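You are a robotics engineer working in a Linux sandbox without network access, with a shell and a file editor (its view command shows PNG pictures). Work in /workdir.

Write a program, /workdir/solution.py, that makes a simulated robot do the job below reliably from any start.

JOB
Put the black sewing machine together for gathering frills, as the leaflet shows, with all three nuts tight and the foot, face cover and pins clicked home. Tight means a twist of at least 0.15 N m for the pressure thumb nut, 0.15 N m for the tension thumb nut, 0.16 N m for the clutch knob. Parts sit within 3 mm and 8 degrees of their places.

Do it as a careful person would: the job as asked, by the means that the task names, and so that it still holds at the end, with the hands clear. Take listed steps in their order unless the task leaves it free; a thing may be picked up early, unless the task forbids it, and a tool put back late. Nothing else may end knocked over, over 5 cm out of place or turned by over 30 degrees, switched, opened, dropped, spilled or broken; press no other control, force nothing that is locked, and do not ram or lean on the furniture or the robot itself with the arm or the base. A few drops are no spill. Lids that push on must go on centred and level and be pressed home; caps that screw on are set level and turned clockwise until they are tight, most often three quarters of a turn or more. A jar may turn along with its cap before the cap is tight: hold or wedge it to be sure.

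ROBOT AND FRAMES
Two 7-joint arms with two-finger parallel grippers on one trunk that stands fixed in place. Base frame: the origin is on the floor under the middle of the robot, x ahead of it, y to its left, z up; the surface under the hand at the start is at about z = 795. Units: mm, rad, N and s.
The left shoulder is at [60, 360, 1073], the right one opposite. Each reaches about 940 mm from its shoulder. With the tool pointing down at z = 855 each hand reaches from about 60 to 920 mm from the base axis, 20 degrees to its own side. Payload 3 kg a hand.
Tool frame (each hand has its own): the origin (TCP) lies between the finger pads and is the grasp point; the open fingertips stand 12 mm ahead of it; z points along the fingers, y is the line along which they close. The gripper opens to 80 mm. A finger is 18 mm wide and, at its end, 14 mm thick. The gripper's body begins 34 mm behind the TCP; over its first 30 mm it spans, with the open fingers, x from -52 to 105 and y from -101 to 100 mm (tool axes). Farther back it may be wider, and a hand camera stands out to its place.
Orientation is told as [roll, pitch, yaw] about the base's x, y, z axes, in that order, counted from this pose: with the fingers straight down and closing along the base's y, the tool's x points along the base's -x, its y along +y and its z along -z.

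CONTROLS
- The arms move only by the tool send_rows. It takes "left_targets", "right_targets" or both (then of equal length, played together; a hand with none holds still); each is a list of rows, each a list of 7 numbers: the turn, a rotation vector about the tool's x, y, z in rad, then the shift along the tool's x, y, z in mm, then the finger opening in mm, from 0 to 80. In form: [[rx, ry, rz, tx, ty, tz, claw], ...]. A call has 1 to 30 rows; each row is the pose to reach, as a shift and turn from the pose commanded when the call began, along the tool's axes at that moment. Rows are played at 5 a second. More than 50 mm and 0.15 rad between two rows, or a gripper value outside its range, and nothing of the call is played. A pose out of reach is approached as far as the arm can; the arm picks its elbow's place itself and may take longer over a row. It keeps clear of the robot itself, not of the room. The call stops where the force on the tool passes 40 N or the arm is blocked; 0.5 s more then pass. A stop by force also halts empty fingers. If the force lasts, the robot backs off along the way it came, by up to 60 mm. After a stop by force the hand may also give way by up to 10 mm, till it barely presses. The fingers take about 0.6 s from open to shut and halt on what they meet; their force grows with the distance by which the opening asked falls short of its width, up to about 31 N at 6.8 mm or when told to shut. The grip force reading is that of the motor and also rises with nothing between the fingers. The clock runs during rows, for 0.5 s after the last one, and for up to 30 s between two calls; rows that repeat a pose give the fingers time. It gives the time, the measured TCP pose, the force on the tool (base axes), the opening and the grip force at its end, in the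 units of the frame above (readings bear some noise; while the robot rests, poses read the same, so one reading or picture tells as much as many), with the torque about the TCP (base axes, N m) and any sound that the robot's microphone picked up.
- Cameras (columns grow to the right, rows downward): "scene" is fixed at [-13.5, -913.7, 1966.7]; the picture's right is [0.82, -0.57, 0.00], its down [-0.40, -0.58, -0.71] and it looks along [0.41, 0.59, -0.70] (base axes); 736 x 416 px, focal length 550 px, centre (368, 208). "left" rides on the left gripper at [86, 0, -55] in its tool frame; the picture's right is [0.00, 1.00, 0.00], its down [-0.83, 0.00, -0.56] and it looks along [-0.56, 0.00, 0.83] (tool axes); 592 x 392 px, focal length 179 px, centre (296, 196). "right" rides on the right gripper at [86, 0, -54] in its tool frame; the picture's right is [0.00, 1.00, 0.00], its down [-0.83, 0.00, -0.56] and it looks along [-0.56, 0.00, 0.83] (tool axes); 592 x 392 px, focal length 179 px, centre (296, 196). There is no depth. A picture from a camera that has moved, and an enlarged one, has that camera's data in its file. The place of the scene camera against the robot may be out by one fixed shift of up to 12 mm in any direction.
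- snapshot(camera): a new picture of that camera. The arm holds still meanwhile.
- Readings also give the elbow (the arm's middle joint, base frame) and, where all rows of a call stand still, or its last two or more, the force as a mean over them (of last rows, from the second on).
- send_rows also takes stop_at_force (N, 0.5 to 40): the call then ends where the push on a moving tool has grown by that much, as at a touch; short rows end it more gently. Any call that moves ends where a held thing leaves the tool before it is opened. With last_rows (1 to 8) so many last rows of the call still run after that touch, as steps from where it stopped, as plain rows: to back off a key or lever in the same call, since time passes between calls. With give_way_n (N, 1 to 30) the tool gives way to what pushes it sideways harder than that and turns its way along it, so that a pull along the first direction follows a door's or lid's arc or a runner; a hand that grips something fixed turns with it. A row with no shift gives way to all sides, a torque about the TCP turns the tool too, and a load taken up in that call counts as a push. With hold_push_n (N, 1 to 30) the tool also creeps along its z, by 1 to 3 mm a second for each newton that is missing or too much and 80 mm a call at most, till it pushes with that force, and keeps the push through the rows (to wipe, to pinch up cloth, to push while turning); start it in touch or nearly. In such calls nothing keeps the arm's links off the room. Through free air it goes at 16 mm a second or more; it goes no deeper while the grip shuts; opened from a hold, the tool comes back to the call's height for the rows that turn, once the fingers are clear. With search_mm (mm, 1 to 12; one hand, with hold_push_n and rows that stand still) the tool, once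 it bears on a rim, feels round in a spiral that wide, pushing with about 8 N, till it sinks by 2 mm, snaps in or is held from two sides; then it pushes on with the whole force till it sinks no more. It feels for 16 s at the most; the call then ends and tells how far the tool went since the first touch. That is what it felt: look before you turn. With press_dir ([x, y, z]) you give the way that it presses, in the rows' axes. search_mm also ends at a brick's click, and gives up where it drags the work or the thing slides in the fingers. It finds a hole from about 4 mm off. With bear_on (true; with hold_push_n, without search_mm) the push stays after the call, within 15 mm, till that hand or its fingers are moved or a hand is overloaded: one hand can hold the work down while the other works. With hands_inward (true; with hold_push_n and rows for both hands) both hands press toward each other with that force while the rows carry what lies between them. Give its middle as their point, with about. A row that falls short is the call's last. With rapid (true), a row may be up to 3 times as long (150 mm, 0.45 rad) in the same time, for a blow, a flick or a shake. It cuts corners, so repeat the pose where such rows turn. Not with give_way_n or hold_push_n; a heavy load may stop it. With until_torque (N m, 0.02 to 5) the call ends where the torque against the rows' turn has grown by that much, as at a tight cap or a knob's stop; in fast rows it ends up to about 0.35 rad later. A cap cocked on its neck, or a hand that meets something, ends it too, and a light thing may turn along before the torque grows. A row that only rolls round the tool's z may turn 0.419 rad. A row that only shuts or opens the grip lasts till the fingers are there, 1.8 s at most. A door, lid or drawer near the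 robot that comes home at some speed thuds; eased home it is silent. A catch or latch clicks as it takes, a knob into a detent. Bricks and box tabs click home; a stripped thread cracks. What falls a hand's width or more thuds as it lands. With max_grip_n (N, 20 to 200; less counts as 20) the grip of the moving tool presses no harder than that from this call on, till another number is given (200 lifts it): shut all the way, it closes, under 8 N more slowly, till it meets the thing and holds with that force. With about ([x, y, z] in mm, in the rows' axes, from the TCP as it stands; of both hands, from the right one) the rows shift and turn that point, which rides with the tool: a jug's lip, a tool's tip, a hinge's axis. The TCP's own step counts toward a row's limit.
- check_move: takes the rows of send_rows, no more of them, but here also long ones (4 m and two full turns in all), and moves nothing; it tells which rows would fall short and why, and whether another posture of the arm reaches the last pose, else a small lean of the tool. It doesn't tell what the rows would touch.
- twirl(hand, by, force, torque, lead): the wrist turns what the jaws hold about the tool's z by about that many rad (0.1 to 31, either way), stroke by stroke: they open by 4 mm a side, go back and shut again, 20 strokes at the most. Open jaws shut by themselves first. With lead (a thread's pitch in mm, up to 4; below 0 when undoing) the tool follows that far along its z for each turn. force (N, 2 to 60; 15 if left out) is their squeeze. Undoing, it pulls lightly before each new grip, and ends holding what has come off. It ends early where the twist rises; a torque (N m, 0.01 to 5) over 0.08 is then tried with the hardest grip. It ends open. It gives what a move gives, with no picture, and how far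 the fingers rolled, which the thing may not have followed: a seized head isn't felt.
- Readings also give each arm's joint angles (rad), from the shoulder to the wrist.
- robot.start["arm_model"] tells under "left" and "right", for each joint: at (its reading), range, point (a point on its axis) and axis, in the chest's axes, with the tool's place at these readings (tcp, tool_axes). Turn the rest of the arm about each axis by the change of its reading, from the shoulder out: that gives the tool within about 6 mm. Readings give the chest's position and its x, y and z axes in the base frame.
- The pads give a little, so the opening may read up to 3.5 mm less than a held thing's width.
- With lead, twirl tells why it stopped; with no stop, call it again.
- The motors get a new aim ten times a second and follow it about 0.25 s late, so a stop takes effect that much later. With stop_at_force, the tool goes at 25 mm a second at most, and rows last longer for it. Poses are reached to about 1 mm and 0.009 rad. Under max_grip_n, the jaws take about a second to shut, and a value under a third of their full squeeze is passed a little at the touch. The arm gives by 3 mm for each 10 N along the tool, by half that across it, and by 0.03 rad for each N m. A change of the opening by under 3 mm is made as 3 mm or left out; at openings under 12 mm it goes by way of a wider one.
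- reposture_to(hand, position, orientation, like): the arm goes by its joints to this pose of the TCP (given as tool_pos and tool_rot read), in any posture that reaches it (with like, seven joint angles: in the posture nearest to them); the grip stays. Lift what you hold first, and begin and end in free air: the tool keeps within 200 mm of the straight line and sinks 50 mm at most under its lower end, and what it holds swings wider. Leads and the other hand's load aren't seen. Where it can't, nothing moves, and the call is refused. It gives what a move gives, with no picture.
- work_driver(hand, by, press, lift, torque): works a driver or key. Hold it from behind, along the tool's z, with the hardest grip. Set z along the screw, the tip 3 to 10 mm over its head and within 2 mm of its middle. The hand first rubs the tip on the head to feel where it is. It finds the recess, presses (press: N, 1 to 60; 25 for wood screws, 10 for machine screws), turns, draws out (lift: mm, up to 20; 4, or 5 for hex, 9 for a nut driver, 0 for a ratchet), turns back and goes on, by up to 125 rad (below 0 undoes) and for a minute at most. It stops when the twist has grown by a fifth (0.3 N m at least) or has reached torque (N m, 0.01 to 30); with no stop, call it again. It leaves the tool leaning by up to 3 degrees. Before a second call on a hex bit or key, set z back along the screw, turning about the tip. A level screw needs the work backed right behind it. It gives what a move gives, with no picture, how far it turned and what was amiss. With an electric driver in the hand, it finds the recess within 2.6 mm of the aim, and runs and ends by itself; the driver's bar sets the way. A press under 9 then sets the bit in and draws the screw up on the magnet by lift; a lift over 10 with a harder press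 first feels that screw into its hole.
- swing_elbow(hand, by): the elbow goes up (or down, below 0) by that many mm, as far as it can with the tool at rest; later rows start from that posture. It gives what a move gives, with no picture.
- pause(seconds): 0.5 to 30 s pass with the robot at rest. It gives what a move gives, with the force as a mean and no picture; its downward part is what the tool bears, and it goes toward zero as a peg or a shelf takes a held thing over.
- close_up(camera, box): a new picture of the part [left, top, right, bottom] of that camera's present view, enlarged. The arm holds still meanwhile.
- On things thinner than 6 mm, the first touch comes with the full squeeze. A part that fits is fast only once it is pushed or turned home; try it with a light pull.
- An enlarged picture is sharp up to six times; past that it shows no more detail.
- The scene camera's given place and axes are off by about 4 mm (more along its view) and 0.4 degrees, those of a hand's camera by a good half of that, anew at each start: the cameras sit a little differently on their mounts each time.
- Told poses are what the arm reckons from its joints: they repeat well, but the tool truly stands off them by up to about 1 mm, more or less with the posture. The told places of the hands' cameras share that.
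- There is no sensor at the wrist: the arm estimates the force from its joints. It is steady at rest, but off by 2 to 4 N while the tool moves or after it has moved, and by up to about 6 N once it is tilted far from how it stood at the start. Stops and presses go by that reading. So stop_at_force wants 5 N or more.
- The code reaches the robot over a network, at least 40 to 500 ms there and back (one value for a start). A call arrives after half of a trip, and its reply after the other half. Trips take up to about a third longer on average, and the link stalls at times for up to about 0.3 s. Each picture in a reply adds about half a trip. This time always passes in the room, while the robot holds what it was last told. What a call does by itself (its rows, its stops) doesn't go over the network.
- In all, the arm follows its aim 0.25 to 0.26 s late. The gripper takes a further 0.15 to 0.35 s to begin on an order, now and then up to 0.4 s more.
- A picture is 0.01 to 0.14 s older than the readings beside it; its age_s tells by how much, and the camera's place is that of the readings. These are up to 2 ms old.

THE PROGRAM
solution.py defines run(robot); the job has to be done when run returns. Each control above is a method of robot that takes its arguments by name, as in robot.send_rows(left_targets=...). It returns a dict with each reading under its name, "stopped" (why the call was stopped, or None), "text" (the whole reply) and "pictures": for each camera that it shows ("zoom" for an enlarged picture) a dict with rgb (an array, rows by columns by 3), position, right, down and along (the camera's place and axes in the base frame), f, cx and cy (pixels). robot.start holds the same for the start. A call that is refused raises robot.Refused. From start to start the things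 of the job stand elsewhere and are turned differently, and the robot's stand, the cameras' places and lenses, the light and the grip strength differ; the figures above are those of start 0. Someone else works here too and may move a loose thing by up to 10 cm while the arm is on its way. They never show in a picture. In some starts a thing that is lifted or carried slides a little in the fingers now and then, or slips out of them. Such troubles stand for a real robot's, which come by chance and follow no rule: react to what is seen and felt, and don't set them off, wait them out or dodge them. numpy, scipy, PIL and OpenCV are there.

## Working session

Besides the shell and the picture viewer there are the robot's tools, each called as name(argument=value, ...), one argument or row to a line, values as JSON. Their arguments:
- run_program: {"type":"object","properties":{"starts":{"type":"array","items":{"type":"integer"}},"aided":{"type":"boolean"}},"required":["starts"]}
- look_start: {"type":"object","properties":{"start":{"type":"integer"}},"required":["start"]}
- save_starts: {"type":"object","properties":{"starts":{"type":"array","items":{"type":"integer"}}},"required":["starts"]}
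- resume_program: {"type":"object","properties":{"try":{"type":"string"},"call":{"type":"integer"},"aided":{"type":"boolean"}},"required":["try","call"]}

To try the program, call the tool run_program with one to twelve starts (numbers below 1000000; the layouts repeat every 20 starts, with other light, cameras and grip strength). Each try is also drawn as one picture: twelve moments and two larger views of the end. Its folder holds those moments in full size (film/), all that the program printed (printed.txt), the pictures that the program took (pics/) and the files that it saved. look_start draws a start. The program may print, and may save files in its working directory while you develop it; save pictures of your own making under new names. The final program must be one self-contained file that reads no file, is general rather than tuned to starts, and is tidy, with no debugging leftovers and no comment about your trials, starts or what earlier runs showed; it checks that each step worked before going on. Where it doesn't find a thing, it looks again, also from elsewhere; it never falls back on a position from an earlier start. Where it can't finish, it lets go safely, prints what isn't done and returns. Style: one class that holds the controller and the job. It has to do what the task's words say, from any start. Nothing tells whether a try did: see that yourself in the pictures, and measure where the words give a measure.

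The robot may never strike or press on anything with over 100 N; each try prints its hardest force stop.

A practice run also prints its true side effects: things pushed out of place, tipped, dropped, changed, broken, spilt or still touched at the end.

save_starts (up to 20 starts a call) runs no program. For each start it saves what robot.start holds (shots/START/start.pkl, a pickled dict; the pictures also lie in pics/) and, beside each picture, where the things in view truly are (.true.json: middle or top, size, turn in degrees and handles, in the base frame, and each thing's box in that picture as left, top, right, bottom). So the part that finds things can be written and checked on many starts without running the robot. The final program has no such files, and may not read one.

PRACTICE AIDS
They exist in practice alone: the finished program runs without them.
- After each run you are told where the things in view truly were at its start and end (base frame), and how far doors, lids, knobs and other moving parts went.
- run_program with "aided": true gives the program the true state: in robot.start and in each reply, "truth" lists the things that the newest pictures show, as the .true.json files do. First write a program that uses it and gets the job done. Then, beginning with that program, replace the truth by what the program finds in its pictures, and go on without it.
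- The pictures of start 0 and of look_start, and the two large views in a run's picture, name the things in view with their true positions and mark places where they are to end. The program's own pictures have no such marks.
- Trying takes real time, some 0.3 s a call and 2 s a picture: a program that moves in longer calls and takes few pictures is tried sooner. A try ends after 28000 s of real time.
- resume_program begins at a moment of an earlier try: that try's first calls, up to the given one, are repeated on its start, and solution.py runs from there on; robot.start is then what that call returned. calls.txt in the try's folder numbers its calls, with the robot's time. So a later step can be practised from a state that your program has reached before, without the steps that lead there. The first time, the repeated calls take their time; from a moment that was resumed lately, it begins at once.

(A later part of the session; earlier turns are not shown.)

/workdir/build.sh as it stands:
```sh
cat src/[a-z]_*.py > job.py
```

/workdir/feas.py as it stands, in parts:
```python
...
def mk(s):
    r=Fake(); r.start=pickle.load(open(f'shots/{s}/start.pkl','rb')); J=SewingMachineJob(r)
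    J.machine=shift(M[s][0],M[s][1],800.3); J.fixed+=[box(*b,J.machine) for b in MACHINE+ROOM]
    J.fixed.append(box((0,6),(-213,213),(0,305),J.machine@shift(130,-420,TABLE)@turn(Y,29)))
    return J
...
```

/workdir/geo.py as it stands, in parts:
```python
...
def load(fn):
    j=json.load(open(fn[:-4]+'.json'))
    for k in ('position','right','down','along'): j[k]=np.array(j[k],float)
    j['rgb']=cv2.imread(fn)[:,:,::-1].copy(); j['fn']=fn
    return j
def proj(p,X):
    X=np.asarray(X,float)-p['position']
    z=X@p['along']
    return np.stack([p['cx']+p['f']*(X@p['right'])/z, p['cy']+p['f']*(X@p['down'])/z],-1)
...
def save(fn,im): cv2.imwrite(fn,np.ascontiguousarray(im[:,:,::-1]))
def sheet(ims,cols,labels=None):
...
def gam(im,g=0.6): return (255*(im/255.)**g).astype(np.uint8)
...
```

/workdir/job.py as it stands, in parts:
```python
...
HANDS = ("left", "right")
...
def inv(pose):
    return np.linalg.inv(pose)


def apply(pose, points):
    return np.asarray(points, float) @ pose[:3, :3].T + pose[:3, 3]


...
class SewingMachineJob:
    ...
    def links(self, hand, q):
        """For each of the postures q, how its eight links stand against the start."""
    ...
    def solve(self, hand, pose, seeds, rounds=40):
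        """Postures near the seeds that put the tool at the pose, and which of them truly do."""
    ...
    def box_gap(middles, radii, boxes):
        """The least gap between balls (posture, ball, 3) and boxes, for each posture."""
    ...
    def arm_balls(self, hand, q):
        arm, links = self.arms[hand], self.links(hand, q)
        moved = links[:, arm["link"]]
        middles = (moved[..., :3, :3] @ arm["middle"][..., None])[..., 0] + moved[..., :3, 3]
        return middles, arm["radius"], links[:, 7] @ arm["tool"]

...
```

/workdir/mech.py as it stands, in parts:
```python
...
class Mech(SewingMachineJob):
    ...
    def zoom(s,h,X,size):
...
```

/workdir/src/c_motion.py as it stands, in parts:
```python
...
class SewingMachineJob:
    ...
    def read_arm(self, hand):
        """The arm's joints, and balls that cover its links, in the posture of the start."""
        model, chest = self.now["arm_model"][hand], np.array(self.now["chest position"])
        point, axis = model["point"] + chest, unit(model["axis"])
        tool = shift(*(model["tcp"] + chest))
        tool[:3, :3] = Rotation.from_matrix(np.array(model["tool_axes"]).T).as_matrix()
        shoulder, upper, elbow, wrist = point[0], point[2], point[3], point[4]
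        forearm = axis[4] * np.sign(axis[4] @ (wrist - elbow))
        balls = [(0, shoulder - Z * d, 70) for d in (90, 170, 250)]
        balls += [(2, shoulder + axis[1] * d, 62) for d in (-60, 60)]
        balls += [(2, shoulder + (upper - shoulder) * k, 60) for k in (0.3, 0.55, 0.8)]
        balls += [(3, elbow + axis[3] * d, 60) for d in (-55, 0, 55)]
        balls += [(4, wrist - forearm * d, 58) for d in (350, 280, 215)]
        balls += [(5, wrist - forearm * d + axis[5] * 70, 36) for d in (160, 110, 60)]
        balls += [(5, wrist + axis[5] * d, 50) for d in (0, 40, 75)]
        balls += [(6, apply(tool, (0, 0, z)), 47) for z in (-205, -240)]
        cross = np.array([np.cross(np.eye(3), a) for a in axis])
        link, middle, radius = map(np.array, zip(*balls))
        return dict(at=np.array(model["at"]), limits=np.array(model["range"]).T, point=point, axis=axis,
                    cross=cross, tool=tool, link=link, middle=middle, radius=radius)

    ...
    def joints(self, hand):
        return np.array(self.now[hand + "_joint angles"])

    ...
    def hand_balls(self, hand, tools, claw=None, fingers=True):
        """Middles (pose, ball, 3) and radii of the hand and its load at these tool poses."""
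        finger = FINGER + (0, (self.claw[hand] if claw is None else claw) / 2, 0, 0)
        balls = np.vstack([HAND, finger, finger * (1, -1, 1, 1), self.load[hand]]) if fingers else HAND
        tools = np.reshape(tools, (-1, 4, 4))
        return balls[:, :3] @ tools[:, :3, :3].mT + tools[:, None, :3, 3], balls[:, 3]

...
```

run_program(
  starts=[0,20,40,60],
  aided=true,
)

```text
start 0: the program ran to its end; ended at 299 s after 132 calls; force stops 0; side effects: none; picture: runs/016_start0/film.png
truly, at the start (base frame, mm): bobbin case middle [321.0, 368.0, 745.0], turned 137.0 degrees; wound bobbin middle [806.0, 244.0, 746.0], turned -155.0 degrees; bobbin cover plate middle [397.0, 456.0, 747.0], turned 64.0 degrees; tension disc middle [572.0, 473.0, 758.0], turned -58.0 degrees; tension disc middle [601.0, 426.0, 758.0], turned -58.0 degrees; short spring middle [575.0, -246.0, 746.0], turned 179.0 degrees; spoked hand wheel middle [459.0, -256.0, 754.0], turned -177.0 degrees; clutch washer middle [630.0, 379.0, 758.0], turned -58.0 degrees; spool felt middle [623.0, 504.0, 758.0], turned -58.0 degrees; cotton reel middle [633.0, -201.0, 761.0], turned -52.0 degrees; spool felt middle [652.0, 458.0, 758.0], turned -58.0 degrees; cotton reel middle [783.0, -57.0, 761.0], turned 154.0 degrees; gathering foot middle [351.0, 225.0, 756.0], turned -128.0 degrees; face cover middle [443.0, 362.0, 751.0], turned -9.0 degrees; pressure thumb nut middle [564.0, -192.0, 748.0], turned 31.0 degrees; tension thumb nut middle [340.0, -86.0, 746.0], turned -176.0 degrees
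truly, at the end (base frame, mm): bobbin case middle [321.0, 368.0, 745.0], turned 137.0 degrees; bobbin cover plate middle [397.0, 456.0, 747.0], turned 64.0 degrees; tension disc middle [572.0, 473.0, 758.0], turned -58.0 degrees; tension disc middle [601.0, 426.0, 758.0], turned -58.0 degrees; short spring middle [575.0, -246.0, 746.0], turned 179.0 degrees; spoked hand wheel middle [459.0, -256.0, 754.0], turned -177.0 degrees; clutch washer middle [630.0, 379.0, 758.0], turned -58.0 degrees; spool felt middle [623.0, 504.0, 758.0], turned -58.0 degrees; cotton reel middle [633.0, -201.0, 761.0], turned -52.0 degrees; spool felt middle [652.0, 458.0, 758.0], turned -58.0 degrees; cotton reel middle [783.0, -57.0, 761.0], turned 154.0 degrees; gathering foot middle [523.0, 147.0, 816.0], turned -90.0 degrees; face cover middle [443.0, 362.0, 751.0], turned -9.0 degrees; pressure thumb nut middle [564.0, -192.0, 748.0], turned 31.0 degrees; tension thumb nut middle [340.0, -86.0, 746.0], turned -176.0 degrees; clutch knob middle [422.0, -389.0, 749.0], turned -22.0 degrees
.3/30.9  
BRING 3.1478330705049125 [ 0.13  0.    0.16  2.66 -0.    0.48  0.11]
  #11 19.6 send_r l p=[-75.5, 171.4, 27.4] F=[-0.7, 0.3, 5.2] M=0.36 o=13.3/30.6  10 
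   depth -0.6
  #12 21.3 send_r l p=[-75.6, 171.5, 27.5] F=[0.9, -0.3, -0.6] M=0.33 o=25.5/0.0  
  #17 30.9 send_r r p=[-231.0, -430.2, 513.0] F=[-1.0, -0.3, -2.0] M=0.22 o=26.2/0.0  
7.823518082042005 [ 1.94  1.08 -0.94  1.69 -0.2   0.6   1.72] [60.01 30.01 15.49 -6.62  1.42]
  #20 39.8 send_r r p=[-88.0, 174.5, 22.7] F=[-1.8, -3.1, 1.9] M=0.34 o=26.2/0.1  10 
  #21 41.4 send_r r p=[-88.0, 174.4, 22.6] F=[-1.6, -3.0, 2.3] M=0.32 o=12.9/30.8  
   pic 25
      TRUTH gathering foot [-27.6  77.7  15.7] [18.0, 32.0, 32.0] -90.0 90 [-0.3 31.7]
  #26 48.6 send_r r p=[-21.6, 77.1, 22.3] F=[-0.8, -3.0, 1.9] M=0.26 o=12.9/30.9  10 
   depth 0.15
   pic 27
      TRUTH gathering foot [-17.6  76.7  15.7] [18.0, 32.0, 32.0] -90.0 90 [-0.3 31.7]
  #28 50.4 send_r r p=[-21.8, 77.3, 22.4] F=[-1.0, -2.9, 2.4] M=0.24 o=22.0/0.0  
  #30 53.3 send_r r p=[-46.0, 77.1, 23.7] F=[-1.9, -3.4, 1.7] M=0.32 o=80.2/0.1  
   pic 31
      TRUTH gathering foot [-17.6  76.7  15.7] [18.0, 32.0, 32.0] -91.0 90 [-0.3 31.7]
  #33 59.3 send_r r p=[-29.1, 125.4, 22.8] F=[-3.2, -3.8, 2.9] M=0.03 o=80.2/0.0 STOP 10 
   depth 11.15
   pic 34
      TRUTH gathering foot [-16.6  76.7  15.7] [18.0, 32.0, 32.0] -91.0 90 [-0.3 31.7]
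  #35 63.5 send_r r p=[-27.4, 126.5, 22.8] F=[-25.3, -7.0, 2.5] M=1.15 o=80.2/0.1  26 [-0.62, 0.0, 0.79] 
   depth 9.45
   pic 37
      TRUTH gathering foot [-16.6  76.7  15.7] [18.0, 32.0, 32.0] -90.0 90 [-0.3 31.7]
  #44 82.5 send_r l p=[-35.9, 369.7, 399.1] F=[-0.4, -0.4, -1.1] M=0.49 o=25.5/0.1  
  #58 119.2 send_r l p=[-74.8, 0.5, 399.7] F=[-0.8, -1.1, -1.3] M=0.46 o=25.5/0.1  
   REFUSED reposture_to it found no way there; nothing moved
  #71 156.1 send_r l p=[51.1, 0.0, 399.3] F=[0.1, 0.0, -0.3] M=0.15 o=25.5/0.1  
  #78 172.7 send_r l p=[-133.2, 98.2, 399.7] F=[-0.6, 1.5, 1.1] M=0.16 o=25.5/0.0  
  #85 190.0 send_r l p=[-136.5, 71.4, 399.7] F=[-0.8, 0.0, -1.1] M=0.17 o=25.5/0.1  
  #96 215.6 send_r r p=[68.0, -400.0, 399.8] F=[0.0, -0.2, -0.5] M=0.12 o=80.2/0.0  
  #104 234.3 send_r r p=[-95.8, -274.1, 399.9] F=[0.6, -1.1, -0.8] M=0.21 o=80.2/0.1  
  #110 247.2 send_r r p=[18.9, -379.1, 399.6] F=[-0.7, -0.7, -2.8] M=0.30 o=80.2/0.0  
  #118 266.4 send_r r p=[-114.8, -506.0, 399.5] F=[-0.2, 0.0, 0.5] M=0.27 o=80.2/0.1  
  #124 283.6 send_r r p=[98.1, -453.5, 399.7] F=[-0.7, -0.4, -0.4] M=0.20 o=80.2/0.0

start 20: the program ran to its end; ended at 293 s after 114 calls; force stops 0; side effects: none; picture: runs/016_start20/film.png
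truly, at the start (base frame, mm): bobbin case middle [321.0, 368.0, 745.0], turned 137.0 degrees; wound bobbin middle [806.0, 244.0, 746.0], turned -155.0 degrees; bobbin cover plate middle [397.0, 456.0, 747.0], turned 64.0 degrees; long spring middle [678.0, 174.0, 749.0], turned 141.0 degrees; tension disc middle [572.0, 473.0, 758.0], turned -58.0 degrees; tension disc middle [601.0, 426.0, 758.0], turned -58.0 degrees; short spring middle [575.0, -246.0, 746.0], turned 179.0 degrees; spoked hand wheel middle [459.0, -256.0, 754.0], turned -177.0 degrees; clutch washer middle [630.0, 379.0, 758.0], turned -58.0 degrees; spool felt middle [623.0, 504.0, 758.0], turned -58.0 degrees; cotton reel middle [633.0, -201.0, 761.0], turned -52.0 degrees; spool felt middle [652.0, 458.0, 758.0], turned -58.0 degrees; cotton reel middle [783.0, -57.0, 761.0], turned 154.0 degrees; gathering foot middle [351.0, 225.0, 756.0], turned -128.0 degrees; face cover middle [443.0, 362.0, 751.0], turned -9.0 degrees; pressure thumb nut middle [564.0, -192.0, 748.0], turned 31.0 degrees
truly, at the end (base frame, mm): bobbin case middle [321.0, 368.0, 745.0], turned 137.0 degrees; wound bobbin middle [806.0, 244.0, 746.0], turned -155.0 degrees; bobbin cover plate middle [397.0, 456.0, 747.0], turned 64.0 degrees; long spring middle [678.0, 174.0, 749.0], turned 141.0 degrees; tension disc middle [502.0, 143.0, 917.0], turned 90.0 degrees; tension disc middle [506.0, 143.0, 917.0], turned 90.0 degrees; short spring middle [576.0, -246.0, 746.0], turned 179.0 degrees; spoked hand wheel middle [459.0, -256.0, 754.0], turned -177.0 degrees; clutch washer middle [630.0, 380.0, 758.0], turned -58.0 degrees; spool felt middle [623.0, 505.0, 758.0], turned -58.0 degrees; cotton reel middle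 [633.0, -201.0, 761.0], turned -52.0 degrees; spool felt middle [652.0, 458.0, 758.0], turned -58.0 degrees; cotton reel middle [783.0, -57.0, 761.0], turned 154.0 degrees; gathering foot middle [351.0, 225.0, 756.0], turned -128.0 degrees; face cover middle [443.0, 362.0, 751.0], turned -9.0 degrees; pressure thumb nut middle [564.0, -192.0, 748.0], turned 31.0 degrees
2 [-0.89 -0.58  1.92  2.79 -2.06  1.03 -1.43]
  #54 84.3 send_r l p=[-45.8, 71.9, 117.4] F=[-1.6, -1.1, -0.1] M=0.30 o=25.2/31.3 STOP 10 
   depth 0.35
  #55 85.7 send_r l p=[-45.8, 71.9, 117.4] F=[-0.7, -1.8, 0.2] M=0.30 o=30.2/0.1  
   pic 58
      TRUTH tension disc [-37.6  72.7 116.7] [26.0, 26.0, 4.0] 90.0 90 [103.7 130.7]
      TRUTH tension disc [-33.6  72.7 116.7] [26.0, 26.0, 4.0] 90.0 90 [ 99.7 134.7]
PICK short 5.084777975190773 [-0.29  0.4   0.48  2.29 -0.37  0.52 -1.09]
  #63 99.2 send_r r p=[-231.6, -430.2, 513.0] F=[-0.6, 0.7, -1.6] M=0.18 o=30.2/0.1  
  #66 104.9 send_r r p=[34.8, -316.9, -46.2] F=[-1.3, -0.4, -0.1] M=0.16 o=30.2/0.1  8 
  #67 106.4 send_r r p=[34.8, -317.0, -46.3] F=[-1.4, -0.3, 0.0] M=0.16 o=15.1/31.4  
  #69 108.9 send_r r p=[35.6, -317.5, 24.6] F=[-0.7, -0.2, -0.4] M=0.18 o=0.0/23.5 STOP 
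      >> stopped in row 3 (right hand): the held thing left the tool; the commanded pose is now the measured one
   pic 70
BRING 6.738105023398699 [ 0.7   0.64  0.57  2.12 -2.07  1.67 -0.55]
   pic 82
  #83 126.1 send_r r p=[-77.4, 72.1, 118.2] F=[5.2, -2.1, 0.1] M=0.23 o=0.0/23.9 STOP 10 
   depth 24.95
  #84 127.5 send_r r p=[-77.4, 72.1, 118.2] F=[5.7, -2.4, 0.1] M=0.24 o=4.1/0.0  
   pic 87
PICK tnut 3.666284813303707 [-0.24  0.14  0.94  2.74 -0.35  0.34 -2.64]
  #88 131.2 send_r r p=[-112.1, 72.1, 117.8] F=[6.4, -0.6, -0.7] M=0.23 o=40.1/0.0  
  #92 139.0 send_r r p=[-199.8, -156.1, -45.3] F=[0.3, -1.3, 1.5] M=0.19 o=40.1/0.1  8 
  #93 140.4 send_r r p=[-199.8, -156.2, -45.4] F=[0.1, -1.1, 1.6] M=0.16 o=25.7/32.8  
BRING 6.531967046210524 [ 0.75  0.63  0.53  2.12 -2.05  1.65 -0.54]
  #106 160.2 send_r r p=[-72.2, 73.1, 117.9] F=[4.4, -1.9, 0.2] M=0.44 o=25.7/31.7 STOP 10 
   depth 6.75
  #107 162.4 send_r r p=[-71.8, 73.1, 117.8] F=[-10.8, -7.4, 4.2] M=0.40 o=25.7/32.1  10 [-0.0, 0.0, 1.0] 
   depth 6.35
  #108 228.6 twirl r p=[-67.9, 73.1, 117.7] F=[6.9, -2.8, -0.4] M=0.18 o=40.8/0.0  18.8 15 0.25 1.0 
      >> fingers rolled: 18.5
      >> strokes: 7
2.45 ['chest position: [-0.2, 0.1, 1072.9]', 'chest axes: [[1.0, 0.0, 0.0], [0.0, 1.0, 0.0], [0.0, 0.0, 1.0]]', 'fingers rolled: 18.5', 'strokes: 7']
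   pic 109
  #110 291.6 twirl r p=[-66.3, 72.7, 117.5] F=[5.3, -3.4, 0.2] M=0.25 o=40.8/0.1  18.8 15 0.25 1.0 
      >> fingers rolled: 15.533
      >> strokes: 6
0.85 ['chest position: [-0.2, 0.1, 1072.9]', 'chest axes: [[1.0, 0.0, 0.0], [0.0, 1.0, 0.0], [0.0, 0.0, 1.0]]', 'fingers rolled: 15.533', 'strokes: 6']
   pic 111
   pic 113

start 40: the program crashed; ended at 11 s after 5 calls; force stops 1, the hardest at 40 N; side effects: none; picture: runs/016_start40/film.png
truly, at the start (base frame, mm): bobbin case middle [321.0, 368.0, 745.0], turned 137.0 degrees; wound bobbin middle [806.0, 244.0, 746.0], turned -155.0 degrees; bobbin cover plate middle [397.0, 456.0, 747.0], turned 64.0 degrees; tension disc middle [572.0, 473.0, 758.0], turned -58.0 degrees; tension disc middle [601.0, 426.0, 758.0], turned -58.0 degrees; short spring middle [575.0, -246.0, 746.0], turned 179.0 degrees; spoked hand wheel middle [459.0, -256.0, 754.0], turned -177.0 degrees; clutch washer middle [630.0, 379.0, 758.0], turned -58.0 degrees; spool felt middle [623.0, 504.0, 758.0], turned -58.0 degrees; cotton reel middle [633.0, -201.0, 761.0], turned -52.0 degrees; spool felt middle [652.0, 458.0, 758.0], turned -58.0 degrees; cotton reel middle [783.0, -57.0, 761.0], turned 154.0 degrees; gathering foot middle [351.0, 225.0, 756.0], turned -128.0 degrees; face cover middle [443.0, 362.0, 751.0], turned -9.0 degrees; pressure thumb nut middle [564.0, -192.0, 748.0], turned 31.0 degrees; tension thumb nut middle [340.0, -86.0, 746.0], turned -176.0 degrees
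truly, at the end (base frame, mm): bobbin case middle [321.0, 368.0, 745.0], turned 137.0 degrees; bobbin cover plate middle [397.0, 456.0, 747.0], turned 64.0 degrees; tension disc middle [572.0, 473.0, 758.0], turned -58.0 degrees; tension disc middle [601.0, 426.0, 758.0], turned -58.0 degrees; short spring middle [575.0, -246.0, 746.0], turned 179.0 degrees; spoked hand wheel middle [459.0, -256.0, 754.0], turned -177.0 degrees; clutch washer middle [630.0, 379.0, 758.0], turned -58.0 degrees; spool felt middle [623.0, 504.0, 758.0], turned -58.0 degrees; cotton reel middle [633.0, -201.0, 761.0], turned -52.0 degrees; spool felt middle [652.0, 458.0, 758.0], turned -58.0 degrees; cotton reel middle [783.0, -57.0, 761.0], turned 154.0 degrees; gathering foot middle [351.0, 225.0, 756.0], turned -128.0 degrees; face cover middle [443.0, 362.0, 751.0], turned -9.0 degrees; pressure thumb nut middle [564.0, -192.0, 748.0], turned 31.0 degrees; tension thumb nut middle [340.0, -86.0, 746.0], turned -176.0 degrees; clutch knob middle [422.0, -389.0, 749.0], turned -22.0 degrees
4.9293223588158455 [-0.54  0.98  0.96  1.77 -0.98  0.96  0.85] [3.35]
  #3 6.1 send_r l p=[-231.8, 289.4, 513.0] F=[1.6, 2.1, 0.1] M=0.39 o=26.8/0.1  
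  #5 10.9 repost l p=[148.2, 112.2, 33.0] F=[0.2, 1.3, -0.2] M=0.19 o=26.8/0.0 dq=0.08 STOP 
      >> the left forearm leant on something, up to 24 N
      >> stopped (left hand): the force on the tool passed its limit at 40 N (the readings are from after the stop); the commanded pose is now the measured one
Traceback (most recent call last):
  File "solution.py", line 54, in run
    c,way,q=J.choose(h,ways,27,skip=['long']); print(c,q,J.gap(h,q)); J.grip(h,27); J.travel(h,q)
                                                                                    ~~~~~~~~^^^^^
  File "/workdir/job.py", line 344, in travel
    raise Trouble(f"the {hand} arm was stopped on its way")
job.Trouble: the left arm was stopped on its way

start 60: the program ran to its end; ended at 213 s after 51 calls; force stops 0; side effects: none; picture: runs/016_start60/film.png
truly, at the start (base frame, mm): bobbin case middle [321.0, 368.0, 745.0], turned 137.0 degrees; wound bobbin middle [806.0, 244.0, 746.0], turned -155.0 degrees; bobbin cover plate middle [397.0, 456.0, 747.0], turned 64.0 degrees; long spring middle [678.0, 174.0, 749.0], turned 141.0 degrees; tension disc middle [572.0, 472.0, 758.0], turned -58.0 degrees; tension disc middle [601.0, 426.0, 758.0], turned -58.0 degrees; short spring middle [575.0, -246.0, 746.0], turned 179.0 degrees; spoked hand wheel middle [459.0, -256.0, 754.0], turned -177.0 degrees; clutch washer middle [630.0, 379.0, 758.0], turned -58.0 degrees; spool felt middle [623.0, 504.0, 758.0], turned -58.0 degrees; cotton reel middle [633.0, -201.0, 761.0], turned -52.0 degrees; spool felt middle [652.0, 458.0, 758.0], turned -58.0 degrees; cotton reel middle [783.0, -57.0, 761.0], turned 154.0 degrees; gathering foot middle [352.0, 225.0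, 756.0], turned -128.0 degrees; face cover middle [443.0, 362.0, 751.0], turned -9.0 degrees; pressure thumb nut middle [564.0, -192.0, 748.0], turned 31.0 degrees
truly, at the end (base frame, mm): bobbin case middle [321.0, 368.0, 745.0], turned 137.0 degrees; wound bobbin middle [806.0, 244.0, 746.0], turned -155.0 degrees; bobbin cover plate middle [397.0, 456.0, 747.0], turned 64.0 degrees; long spring middle [678.0, 174.0, 749.0], turned 141.0 degrees; tension disc middle [572.0, 472.0, 758.0], turned -58.0 degrees; tension disc middle [601.0, 426.0, 758.0], turned -58.0 degrees; short spring middle [575.0, -246.0, 746.0], turned 179.0 degrees; spoked hand wheel middle [540.0, -129.0, 946.0], turned 0.0 degrees; clutch washer middle [630.0, 379.0, 758.0], turned -58.0 degrees; spool felt middle [623.0, 504.0, 758.0], turned -58.0 degrees; cotton reel middle [633.0, -201.0, 761.0], turned -52.0 degrees; spool felt middle [652.0, 458.0, 758.0], turned -58.0 degrees; cotton reel middle [783.0, -57.0, 761.0], turned 154.0 degrees; gathering foot middle [352.0, 225.0, 756.0], turned -128.0 degrees; face cover middle [443.0, 362.0, 751.0], turned -9.0 degrees; pressure thumb nut middle [564.0, -192.0, 748.0], turned 31.0 degrees
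PICK wheel 1.6978983492365982 [-0.15  0.09  0.39  2.69 -0.09  0.37 -3.34]
  #3 5.7 send_r r p=[-231.4, -430.2, 512.8] F=[0.0, -0.1, -0.3] M=0.12 o=46.9/0.1  
  #7 15.8 send_r r p=[-80.5, -326.6, -30.6] F=[0.5, 1.1, 0.8] M=0.32 o=46.9/0.0 STOP 8 
  #8 17.4 send_r r p=[-80.5, -326.5, -30.5] F=[0.6, 1.7, 1.4] M=0.38 o=32.9/34.2  
   pic 11
BRING 6.923019250270909 [-0.31  0.4   0.17  2.28  1.4   1.58 -2.67]
   pic 21
      TRUTH spoked hand wheel [   0.4 -246.3  147.7] [130.0, 130.0, 27.0] 0.0 90 [ 58.7 236.7]
  #22 39.1 send_r r p=[0.2, -216.0, 145.9] F=[-0.1, -3.1, -4.4] M=0.42 o=32.9/33.2 STOP 10 
   depth 5.0
  #23 40.7 send_r r p=[-0.9, -215.5, 147.2] F=[0.0, -1.9, 1.6] M=0.32 o=37.8/0.1  
   pic 26
      TRUTH spoked hand wheel [   0.4 -199.3  145.7] [130.0, 130.0, 27.0] 0.0 90 [ 56.7 233.7]
PICK knob 4.095204650940584 [-0.1   0.02  0.02  2.84 -0.    0.28 -1.13]
  #27 45.5 send_r r p=[-0.2, -290.0, 146.9] F=[0.8, -1.6, 2.6] M=0.44 o=57.7/0.0  
  #30 51.4 send_r r p=[-118.0, -459.0, -45.3] F=[-0.3, 0.7, 0.8] M=0.18 o=57.7/0.1  8 
  #31 53.5 send_r r p=[-118.0, -459.3, -45.3] F=[-0.1, 1.7, 0.3] M=0.17 o=40.9/34.0  
BRING 6.294021999747354 [-0.23  0.4   0.08  2.28  1.42  1.62 -2.68]
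   pic 43
  #44 72.6 send_r r p=[0.4, -240.4, 145.8] F=[1.4, -3.1, -1.0] M=0.52 o=40.9/33.9 STOP 10 
   depth 8.4
  #45 75.0 send_r r p=[0.4, -240.4, 145.8] F=[-0.7, -9.1, -0.6] M=0.58 o=40.9/34.0  10 [-0.0, -0.0, 1.0] 
   depth 8.4
  #46 142.8 twirl r p=[0.5, -236.5, 145.3] F=[0.1, -2.0, 3.2] M=0.46 o=63.0/0.0  18.8 15 0.25 1.0 
      >> fingers rolled: 18.797
      >> strokes: 7
4.5 ['chest position: [0.1, -0.0, 1073.0]', 'chest axes: [[1.0, 0.0, 0.0], [0.0, 1.0, 0.0], [0.0, 0.0, 1.0]]', 'fingers rolled: 18.797', 'strokes: 7']
   pic 47
  #48 210.5 twirl r p=[0.2, -232.9, 146.2] F=[-0.7, -0.2, 3.7] M=0.42 o=62.3/0.0  18.8 15 0.25 1.0 
      >> fingers rolled: 16.93
      >> strokes: 6
0.9 ['chest position: [0.1, -0.0, 1073.0]', 'chest axes: [[1.0, 0.0, 0.0], [0.0, 1.0, 0.0], [0.0, 0.0, 1.0]]', 'fingers rolled: 16.93', 'strokes: 6']
   pic 49
   pic 51
```

```bash
cd /workdir; cat > lg.py <<'E'
import pickle,glob
def log(run):
    f=open(glob.glob(f'/workdir/runs/{run}*/log.pkl')[0],'rb'); out=[]
    while True:
        try: out.append(pickle.load(f))
        except EOFError: return out
E
python - <<'E'
from lg import *
for run in ('016_start20','016_start60'):
  for n,name,kw,r in log(run):
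    if name=='twirl': print(n,{k:v for k,v in r.items() if not k.startswith(('left','chest','text'))}); print([l for l in r['text'].split('\n') if not l.startswith(('left_','right_'))])
E
python - <<'E'
import glob
from geo import *
fs=sorted(glob.glob('runs/016_start0/pics/*zoom.png'))+sorted(glob.glob('runs/016_start60/pics/*zoom.png'))
print(fs)
save('v/a.png',sheet([gam(load(f)['rgb'],0.75) for f in fs[:12]],3,[f[9:] for f in fs[:12]]))
E
```

```text
108 {'stopped': None, 'time': 228.6, 'right_tool_pos': [471.7, 143.4, 918.0], 'right_tool_rot': [-1.548, -1.244, 1.55], 'right_ft_force': [6.9, -2.8, -0.4], 'right_mean force': [6.78, -2.59, -0.38], 'right_moment': [-0.12, -0.01, 0.14], 'right_opening': 40.8, 'right_gripper_force': 0.0, 'right_joint angles': [0.288, 0.895, 0.935, 2.091, -2.396, 1.829, 2.077], 'right_elbow': [307.0, -217.9, 1233.0], 'fingers rolled': 18.5, 'strokes': 7}
['time: 228.6', 'chest position: [-0.2, 0.1, 1072.9]', 'chest axes: [[1.0, 0.0, 0.0], [0.0, 1.0, 0.0], [0.0, 0.0, 1.0]]', 'fingers rolled: 18.5', 'strokes: 7']
110 {'stopped': None, 'time': 291.6, 'right_tool_pos': [473.3, 143.0, 917.8], 'right_tool_rot': [-1.566, -1.035, 1.581], 'right_ft_force': [5.3, -3.4, 0.2], 'right_mean force': [5.34, -3.61, -0.04], 'right_moment': [-0.15, -0.08, 0.19], 'right_opening': 40.8, 'right_gripper_force': 0.1, 'right_joint angles': [0.822, 0.618, 0.349, 2.054, -2.075, 1.506, 2.075], 'right_elbow': [207.0, -159.8, 1286.0], 'fingers rolled': 15.533, 'strokes': 6}
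['time: 291.6', 'chest position: [-0.2, 0.1, 1072.9]', 'chest axes: [[1.0, 0.0, 0.0], [0.0, 1.0, 0.0], [0.0, 0.0, 1.0]]', 'fingers rolled: 15.533', 'strokes: 6']
46 {'stopped': None, 'time': 142.8, 'right_tool_pos': [540.1, -166.2, 945.6], 'right_tool_rot': [1.752, 1.529, 0.181], 'right_ft_force': [0.1, -2.0, 3.2], 'right_mean force': [0.16, -2.04, 3.2], 'right_moment': [-0.42, -0.18, -0.01], 'right_opening': 63.0, 'right_gripper_force': 0.0, 'right_joint angles': [-0.251, 0.408, 0.229, 2.29, 1.497, 1.515, 0.415], 'right_elbow': [258.0, -392.0, 1330.8], 'fingers rolled': 18.797, 'strokes': 7}
['time: 142.8', 'chest position: [0.1, -0.0, 1073.0]', 'chest axes: [[1.0, 0.0, 0.0], [0.0, 1.0, 0.0], [0.0, 0.0, 1.0]]', 'fingers rolled: 18.797', 'strokes: 7']
48 {'stopped': None, 'time': 210.5, 'right_tool_pos': [539.9, -162.6, 946.5], 'right_tool_rot': [-1.581, 0.389, -3.138], 'right_ft_force': [-0.7, -0.2, 3.7], 'right_mean force': [-0.67, -0.23, 2.61], 'right_moment': [-0.31, -0.18, 0.21], 'right_opening': 62.3, 'right_gripper_force': 0.0, 'right_joint angles': [-0.26, 0.412, 0.244, 2.285, 1.494, 1.511, 1.641], 'right_elbow': [258.0, -391.8, 1330.0], 'fingers rolled': 16.93, 'strokes': 6}
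['time: 210.5', 'chest position: [0.1, -0.0, 1073.0]', 'chest axes: [[1.0, 0.0, 0.0], [0.0, 1.0, 0.0], [0.0, 0.0, 1.0]]', 'fingers rolled: 16.93', 'strokes: 6']
['runs/016_start0/pics/032_zoom.png', 'runs/016_start0/pics/034_zoom.png', 'runs/016_start0/pics/039_zoom.png', 'runs/016_start0/pics/043_zoom.png', 'runs/016_start0/pics/047_zoom.png', 'runs/016_start60/pics/014_zoom.png', 'runs/016_start60/pics/026_zoom.png', 'runs/016_start60/pics/032_zoom.png', 'runs/016_start60/pics/053_zoom.png', 'runs/016_start60/pics/060_zoom.png', 'runs/016_start60/pics/063_zoom.png', 'runs/016_start60/pics/065_zoom.png']
```

View /workdir/v/a.png

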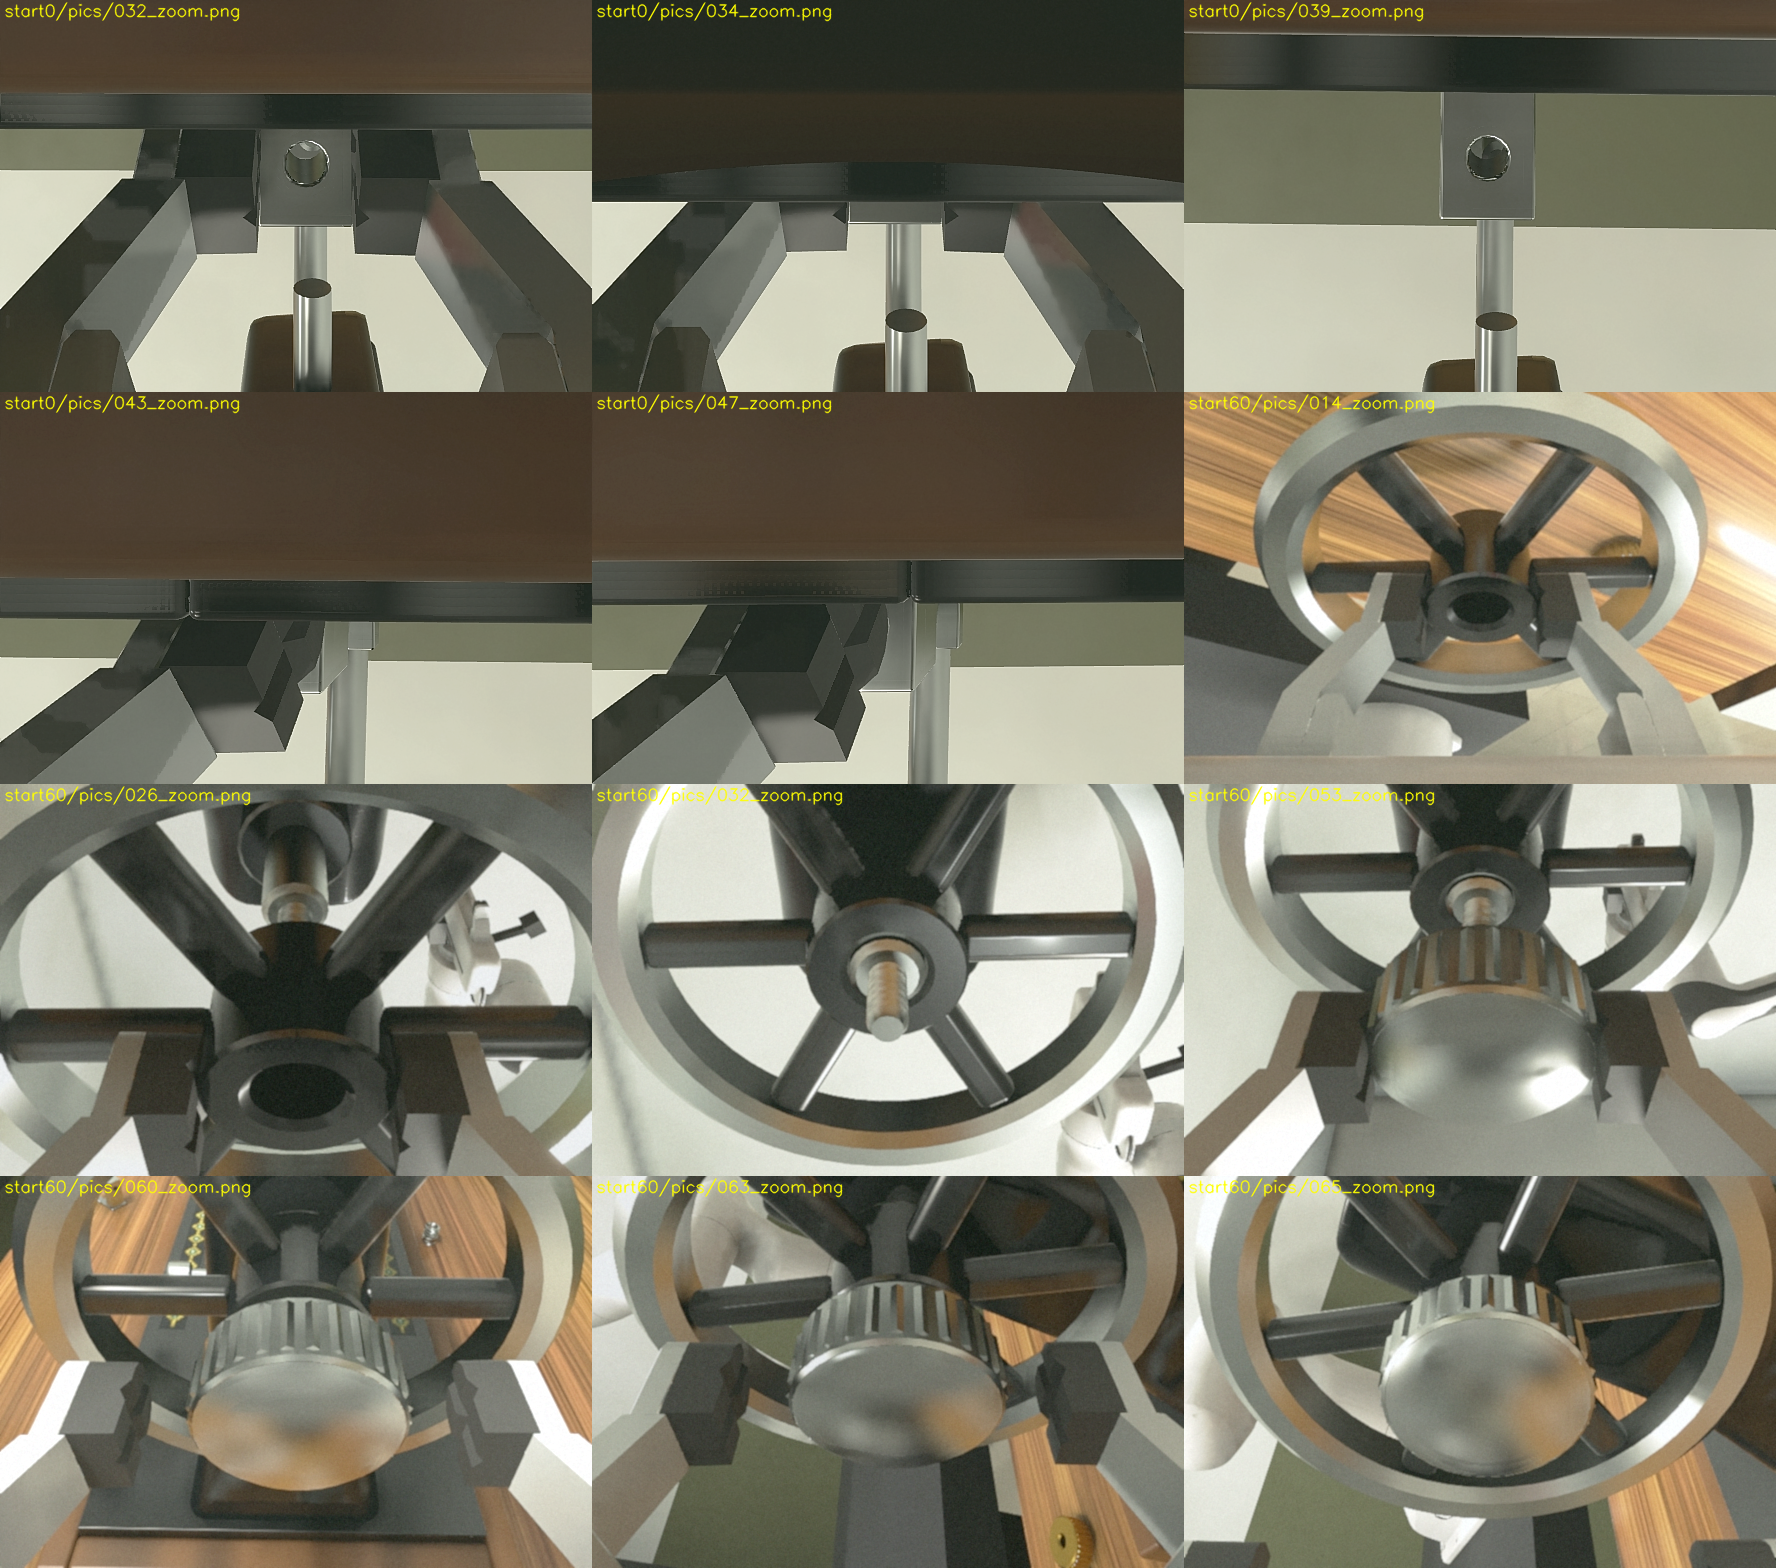

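```bash
cd /workdir; python - <<'E'
from lg import *
from feas import *
J=mk(0)
L=log('016_start0')
for i,(n,name,kw,r) in enumerate(L):
    if n<43 or name!='send_rows': continue
    h='left' if 'left_targets' in kw else 'right'
    q0=np.array(L[i-1][3][h+'_joint angles']); q1=np.array(r[h+'_joint angles'])
    P=J.links(h,q1)[0,7]@J.arms[h]['tool']
    qp,_=J.solve(h,P,q0,4)
    el=lambda q:apply(J.links(h,q)[0,3],J.arms[h]['point'][3])
    print(n,h[0],len(kw[h+'_targets']),round(r['time']-L[i-1][3]['time'],1),q0 if len(kw[h+'_targets'])==5 else '',(q1-qp[0]),(el(q1)-el(qp[0])).round(0))
L=log('016_start40'); n,name,kw,r=L[-1]; q=np.array(r['left_joint angles']); print(q,kw)
m,rad,t=J.arm_balls('left',q)
for k in range(len(rad)): print(J.arms['left']['link'][k],apply(inv(J.machine),m[0,k]).round(0),rad[k],J.box_gap(m[:,k:k+1],rad[k:k+1],J.fixed).round(0))
E
```

```text
44 l 5 1.8 [-0.19 -0.64  0.23  2.67 -1.61  0.83 -1.1 ] [-0. -0.  0. -0.  0. -0.  0.] [ 0. -0. -0.]
45 l 10 2.8  [ 0.  0. -0.  0. -0.  0. -0.] [-0.  0.  0.]
46 l 2 1.2  [ 0.  0. -0.  0. -0.  0. -0.] [0. 1. 0.]
47 l 3 1.3  [ 0.01  0.   -0.01  0.   -0.    0.   -0.  ] [-0.  2.  0.]
48 l 13 3.4  [ 0.01  0.   -0.    0.   -0.    0.   -0.  ] [0. 1. 0.]
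58 l 5 1.8 [-2.52  0.03 -2.71  2.09 -1.23  1.78 -1.01] [0. 0. 0. 0. 0. 0. 0.] [0. 0. 0.]
59 l 11 3.0  [ 0. -0. -0. -0. -0.  0.  0.] [0. 0. 0.]
60 l 2 1.1  [-0. -0.  0. -0. -0.  0.  0.] [ 0.  0. -0.]
61 l 3 1.4  [ 0. -0. -0. -0. -0.  0.  0.] [0. 0. 0.]
62 l 12 3.2  [-0. -0.  0. -0. -0.  0.  0.] [ 0.  0. -0.]
63 l 22 8.2  [-0.1  -0.24  0.22 -0.32 -0.18  0.13 -0.  ] [ 41.  -5. -63.]
71 l 5 1.9 [-1.88 -0.2   2.29  1.56  0.15  1.45 -1.33] [ 0. -0. -0. -0.  0.  0. -0.] [-0. -0. -0.]
72 l 10 2.7  [ 0. -0. -0. -0.  0.  0. -0.] [-0. -0. -0.]
73 l 2 1.4  [ 0.02 -0.01 -0.03 -0.    0.01  0.   -0.01] [-1. -2. -0.]
74 l 3 1.3  [-0.03  0.01  0.04  0.   -0.01 -0.    0.01] [1. 2. 0.]
75 l 13 3.4  [ 0.03 -0.01 -0.03 -0.    0.01  0.   -0.01] [-1. -2. -0.]
78 l 5 1.8 [ 0.6  -0.17 -0.14  1.89  0.08  1.93  0.2 ] [-0.  0.  0. -0.  0.  0. -0.] [-0. -0.  0.]
79 l 11 2.9  [-0.  0.  0. -0.  0.  0. -0.] [-0. -0.  0.]
80 l 2 1.2  [-0.01  0.    0.01 -0.    0.    0.   -0.  ] [-0. -0.  0.]
81 l 3 1.4  [-0.01  0.    0.01 -0.    0.    0.   -0.  ] [-0. -0.  0.]
82 l 13 3.4  [-0.01  0.    0.01 -0.    0.    0.   -0.  ] [-0. -0.  0.]
85 l 5 1.8 [-1.34  0.55  2.37  2.09 -0.73  1.85 -0.78] [ 0.  0. -0. -0. -0.  0.  0.] [ 0.  0. -0.]
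86 l 11 2.9  [ 0.  0. -0. -0. -0.  0.  0.] [ 0.  0. -0.]
87 l 2 1.2  [-0.01 -0.    0.    0.    0.   -0.   -0.  ] [-1. -1.  1.]
88 l 3 1.4  [ 0.  0. -0. -0. -0.  0.  0.] [ 1.  0. -0.]
89 l 13 3.4  [-0. -0.  0.  0.  0. -0. -0.] [-1. -0.  0.]
96 r 5 1.8 [-1.67 -0.68  1.31  1.75  0.66  1.6   0.75] [ 0.  0.  0.  0. -0. -0.  0.] [-0. -0.  0.]
97 r 11 3.0  [ 0.  0.  0.  0. -0. -0.  0.] [-0. -0.  0.]
98 r 2 1.1  [ 0.    0.01  0.    0.   -0.01 -0.01  0.01] [-1. -2.  2.]
99 r 2 1.2  [-0.   -0.01 -0.   -0.    0.01  0.   -0.  ] [ 1.  1. -1.]
100 r 13 3.4  [-0. -0. -0. -0.  0.  0. -0.] [ 0.  0. -0.]
104 r 5 1.8 [ 1.47 -0.73 -0.79  2.17 -0.49  1.54  0.96] [-0.  0.  0.  0.  0. -0. -0.] [-0.  0.  0.]
105 r 11 3.0  [-0.  0.  0.  0.  0. -0. -0.] [-1.  1.  1.]
106 r 2 1.2  [ 0. -0. -0. -0. -0.  0.  0.] [ 1. -1. -1.]
107 r 3 1.3  [ 0. -0. -0. -0. -0.  0.  0.] [ 0. -0. -0.]
108 r 12 3.3  [-0.01  0.01  0.01  0.    0.01 -0.   -0.01] [-2.  2.  1.]
110 r 5 1.8 [ 0.69 -0.09 -0.74  1.83  0.41  1.61  1.1 ] [-0.  0.  0. -0.  0.  0. -0.] [0. 0. 0.]
111 r 10 2.7  [-0.  0.  0. -0.  0.  0. -0.] [0. 0. 0.]
112 r 2 1.2  [-0.01  0.    0.01 -0.    0.    0.   -0.  ] [0. 0. 0.]
113 r 3 1.4  [-0.01  0.    0.01 -0.    0.    0.   -0.  ] [0. 0. 0.]
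114 r 13 3.4  [-0.01  0.    0.01 -0.    0.    0.   -0.  ] [0. 0. 0.]
118 r 5 1.8 [-1.13 -1.18  0.78  2.51  0.45  1.19 -2.62] [ 0.  0. -0.  0. -0. -0.  0.] [-0. -0.  0.]
119 r 10 2.9  [ 0.    0.   -0.    0.   -0.01 -0.    0.  ] [-1. -1.  1.]
120 r 2 1.2  [-0.   -0.    0.   -0.    0.01  0.   -0.  ] [ 1.  1. -1.]
121 r 3 1.4  [ 0.  0. -0.  0. -0. -0.  0.] [-0. -0.  0.]
122 r 13 3.4  [ 0.  0. -0.  0. -0. -0.  0.] [-1. -1.  1.]
124 r 5 1.8 [-1.99 -0.93  1.29  1.61  0.91  1.77  1.44] [0. 0. 0. 0. 0. 0. 0.] [0. 0. 0.]
125 r 11 2.9  [ 0.  0.  0.  0. -0. -0.  0.] [-0. -0.  0.]
126 r 2 1.2  [ 0.    0.01  0.01  0.   -0.01 -0.01  0.  ] [-1. -1.  2.]
127 r 3 1.3  [-0. -0. -0. -0.  0.  0. -0.] [ 0.  0. -1.]
128 r 13 3.4  [-0. -0. -0. -0.  0.  0. -0.] [ 0.  0. -1.]
[-0.51  0.93  0.92  1.75 -0.9   0.95  0.81] {'hand': 'left', 'position': [678.0, 174.0, 820.0], 'orientation': [-1.4399654847343873e-16, 4.605075725139414e-18, -1.1134432197209146e-16], 'like': [-0.5374805898745095, 0.9791128216796952, 0.9613875404666028, 1.766609395726186, -0.9819063475132649, 0.9588277603717625, 0.8469232753121186]}
0 [-479.  290.  183.] 70 [173.]
0 [-479.  290.  103.] 70 [93.]
0 [-479.  290.   23.] 70 [13.]
2 [-450.  238.  273.] 62 [271.]
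2 [-508.  342.  273.] 62 [256.]
2 [-413.  327.  330.] 60 [273.]
2 [-358.  358.  377.] 60 [242.]
2 [-302.  389.  424.] 60 [211.]
3 [-207.  329.  457.] 60 [271.]
3 [-200.  371.  422.] 60 [229.]
3 [-193.  413.  387.] 60 [187.]
4 [-114.  376.  444.] 58 [226.]
4 [-74. 335. 404.] 58 [245.]
4 [-36. 298. 366.] 58 [189.]
5 [ 45. 315. 334.] 36 [213.]
5 [ 74. 286. 305.] 36 [182.]
5 [103. 257. 276.] 36 [159.]
5 [ 87. 174. 241.] 50 [59.]
5 [116. 202. 241.] 50 [96.]
5 [141. 226. 241.] 50 [130.]
6 [149. 111. 239.] 47 [86.]
6 [149. 111. 274.] 47 [95.]
```

```bash
cd /workdir; sed -i 's/wrist - forearm \* d + axis\[5\] \* 70, 36/wrist - forearm * d - axis[5] * 70, 36/; s/balls += \[(5, wrist + axis\[5\] \* d, 50) for d in (0, 40, 75)\]/balls += [(5, wrist - axis[5] * d, 50) for d in (0, 40, 75)]/' src/c_motion.py; sh build.sh; python - <<'E'
from feas import *
from geo import *
ims=[]
for s in (0,3,7,12):
    J=mk(s); p=load(f'shots/{s}/pics/000_scene.png'); im=cv2.resize(gam(p['rgb'],.8),None,fx=1.3,fy=1.3)
    for h in HANDS:
        m,rad,t=J.arm_balls(h,J.joints(h)); b,br=J.hand_balls(h,t)
        for c,r,l in zip(np.r_[m[0],b[0]],np.r_[rad,br],np.r_[J.arms[h]['link'],[7]*len(br)]):
            z=(c-p['position'])@p['along']
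            if z>100: cv2.circle(im,tuple((proj(p,c)*1.3).astype(int)),int(1.3*r*p['f']/z),[(255,0,0),(0,255,0),(0,0,255)][l%3],1)
    ims.append(im)
save('v/a.png',sheet(ims,2))
E
```

```text
(no output)
```

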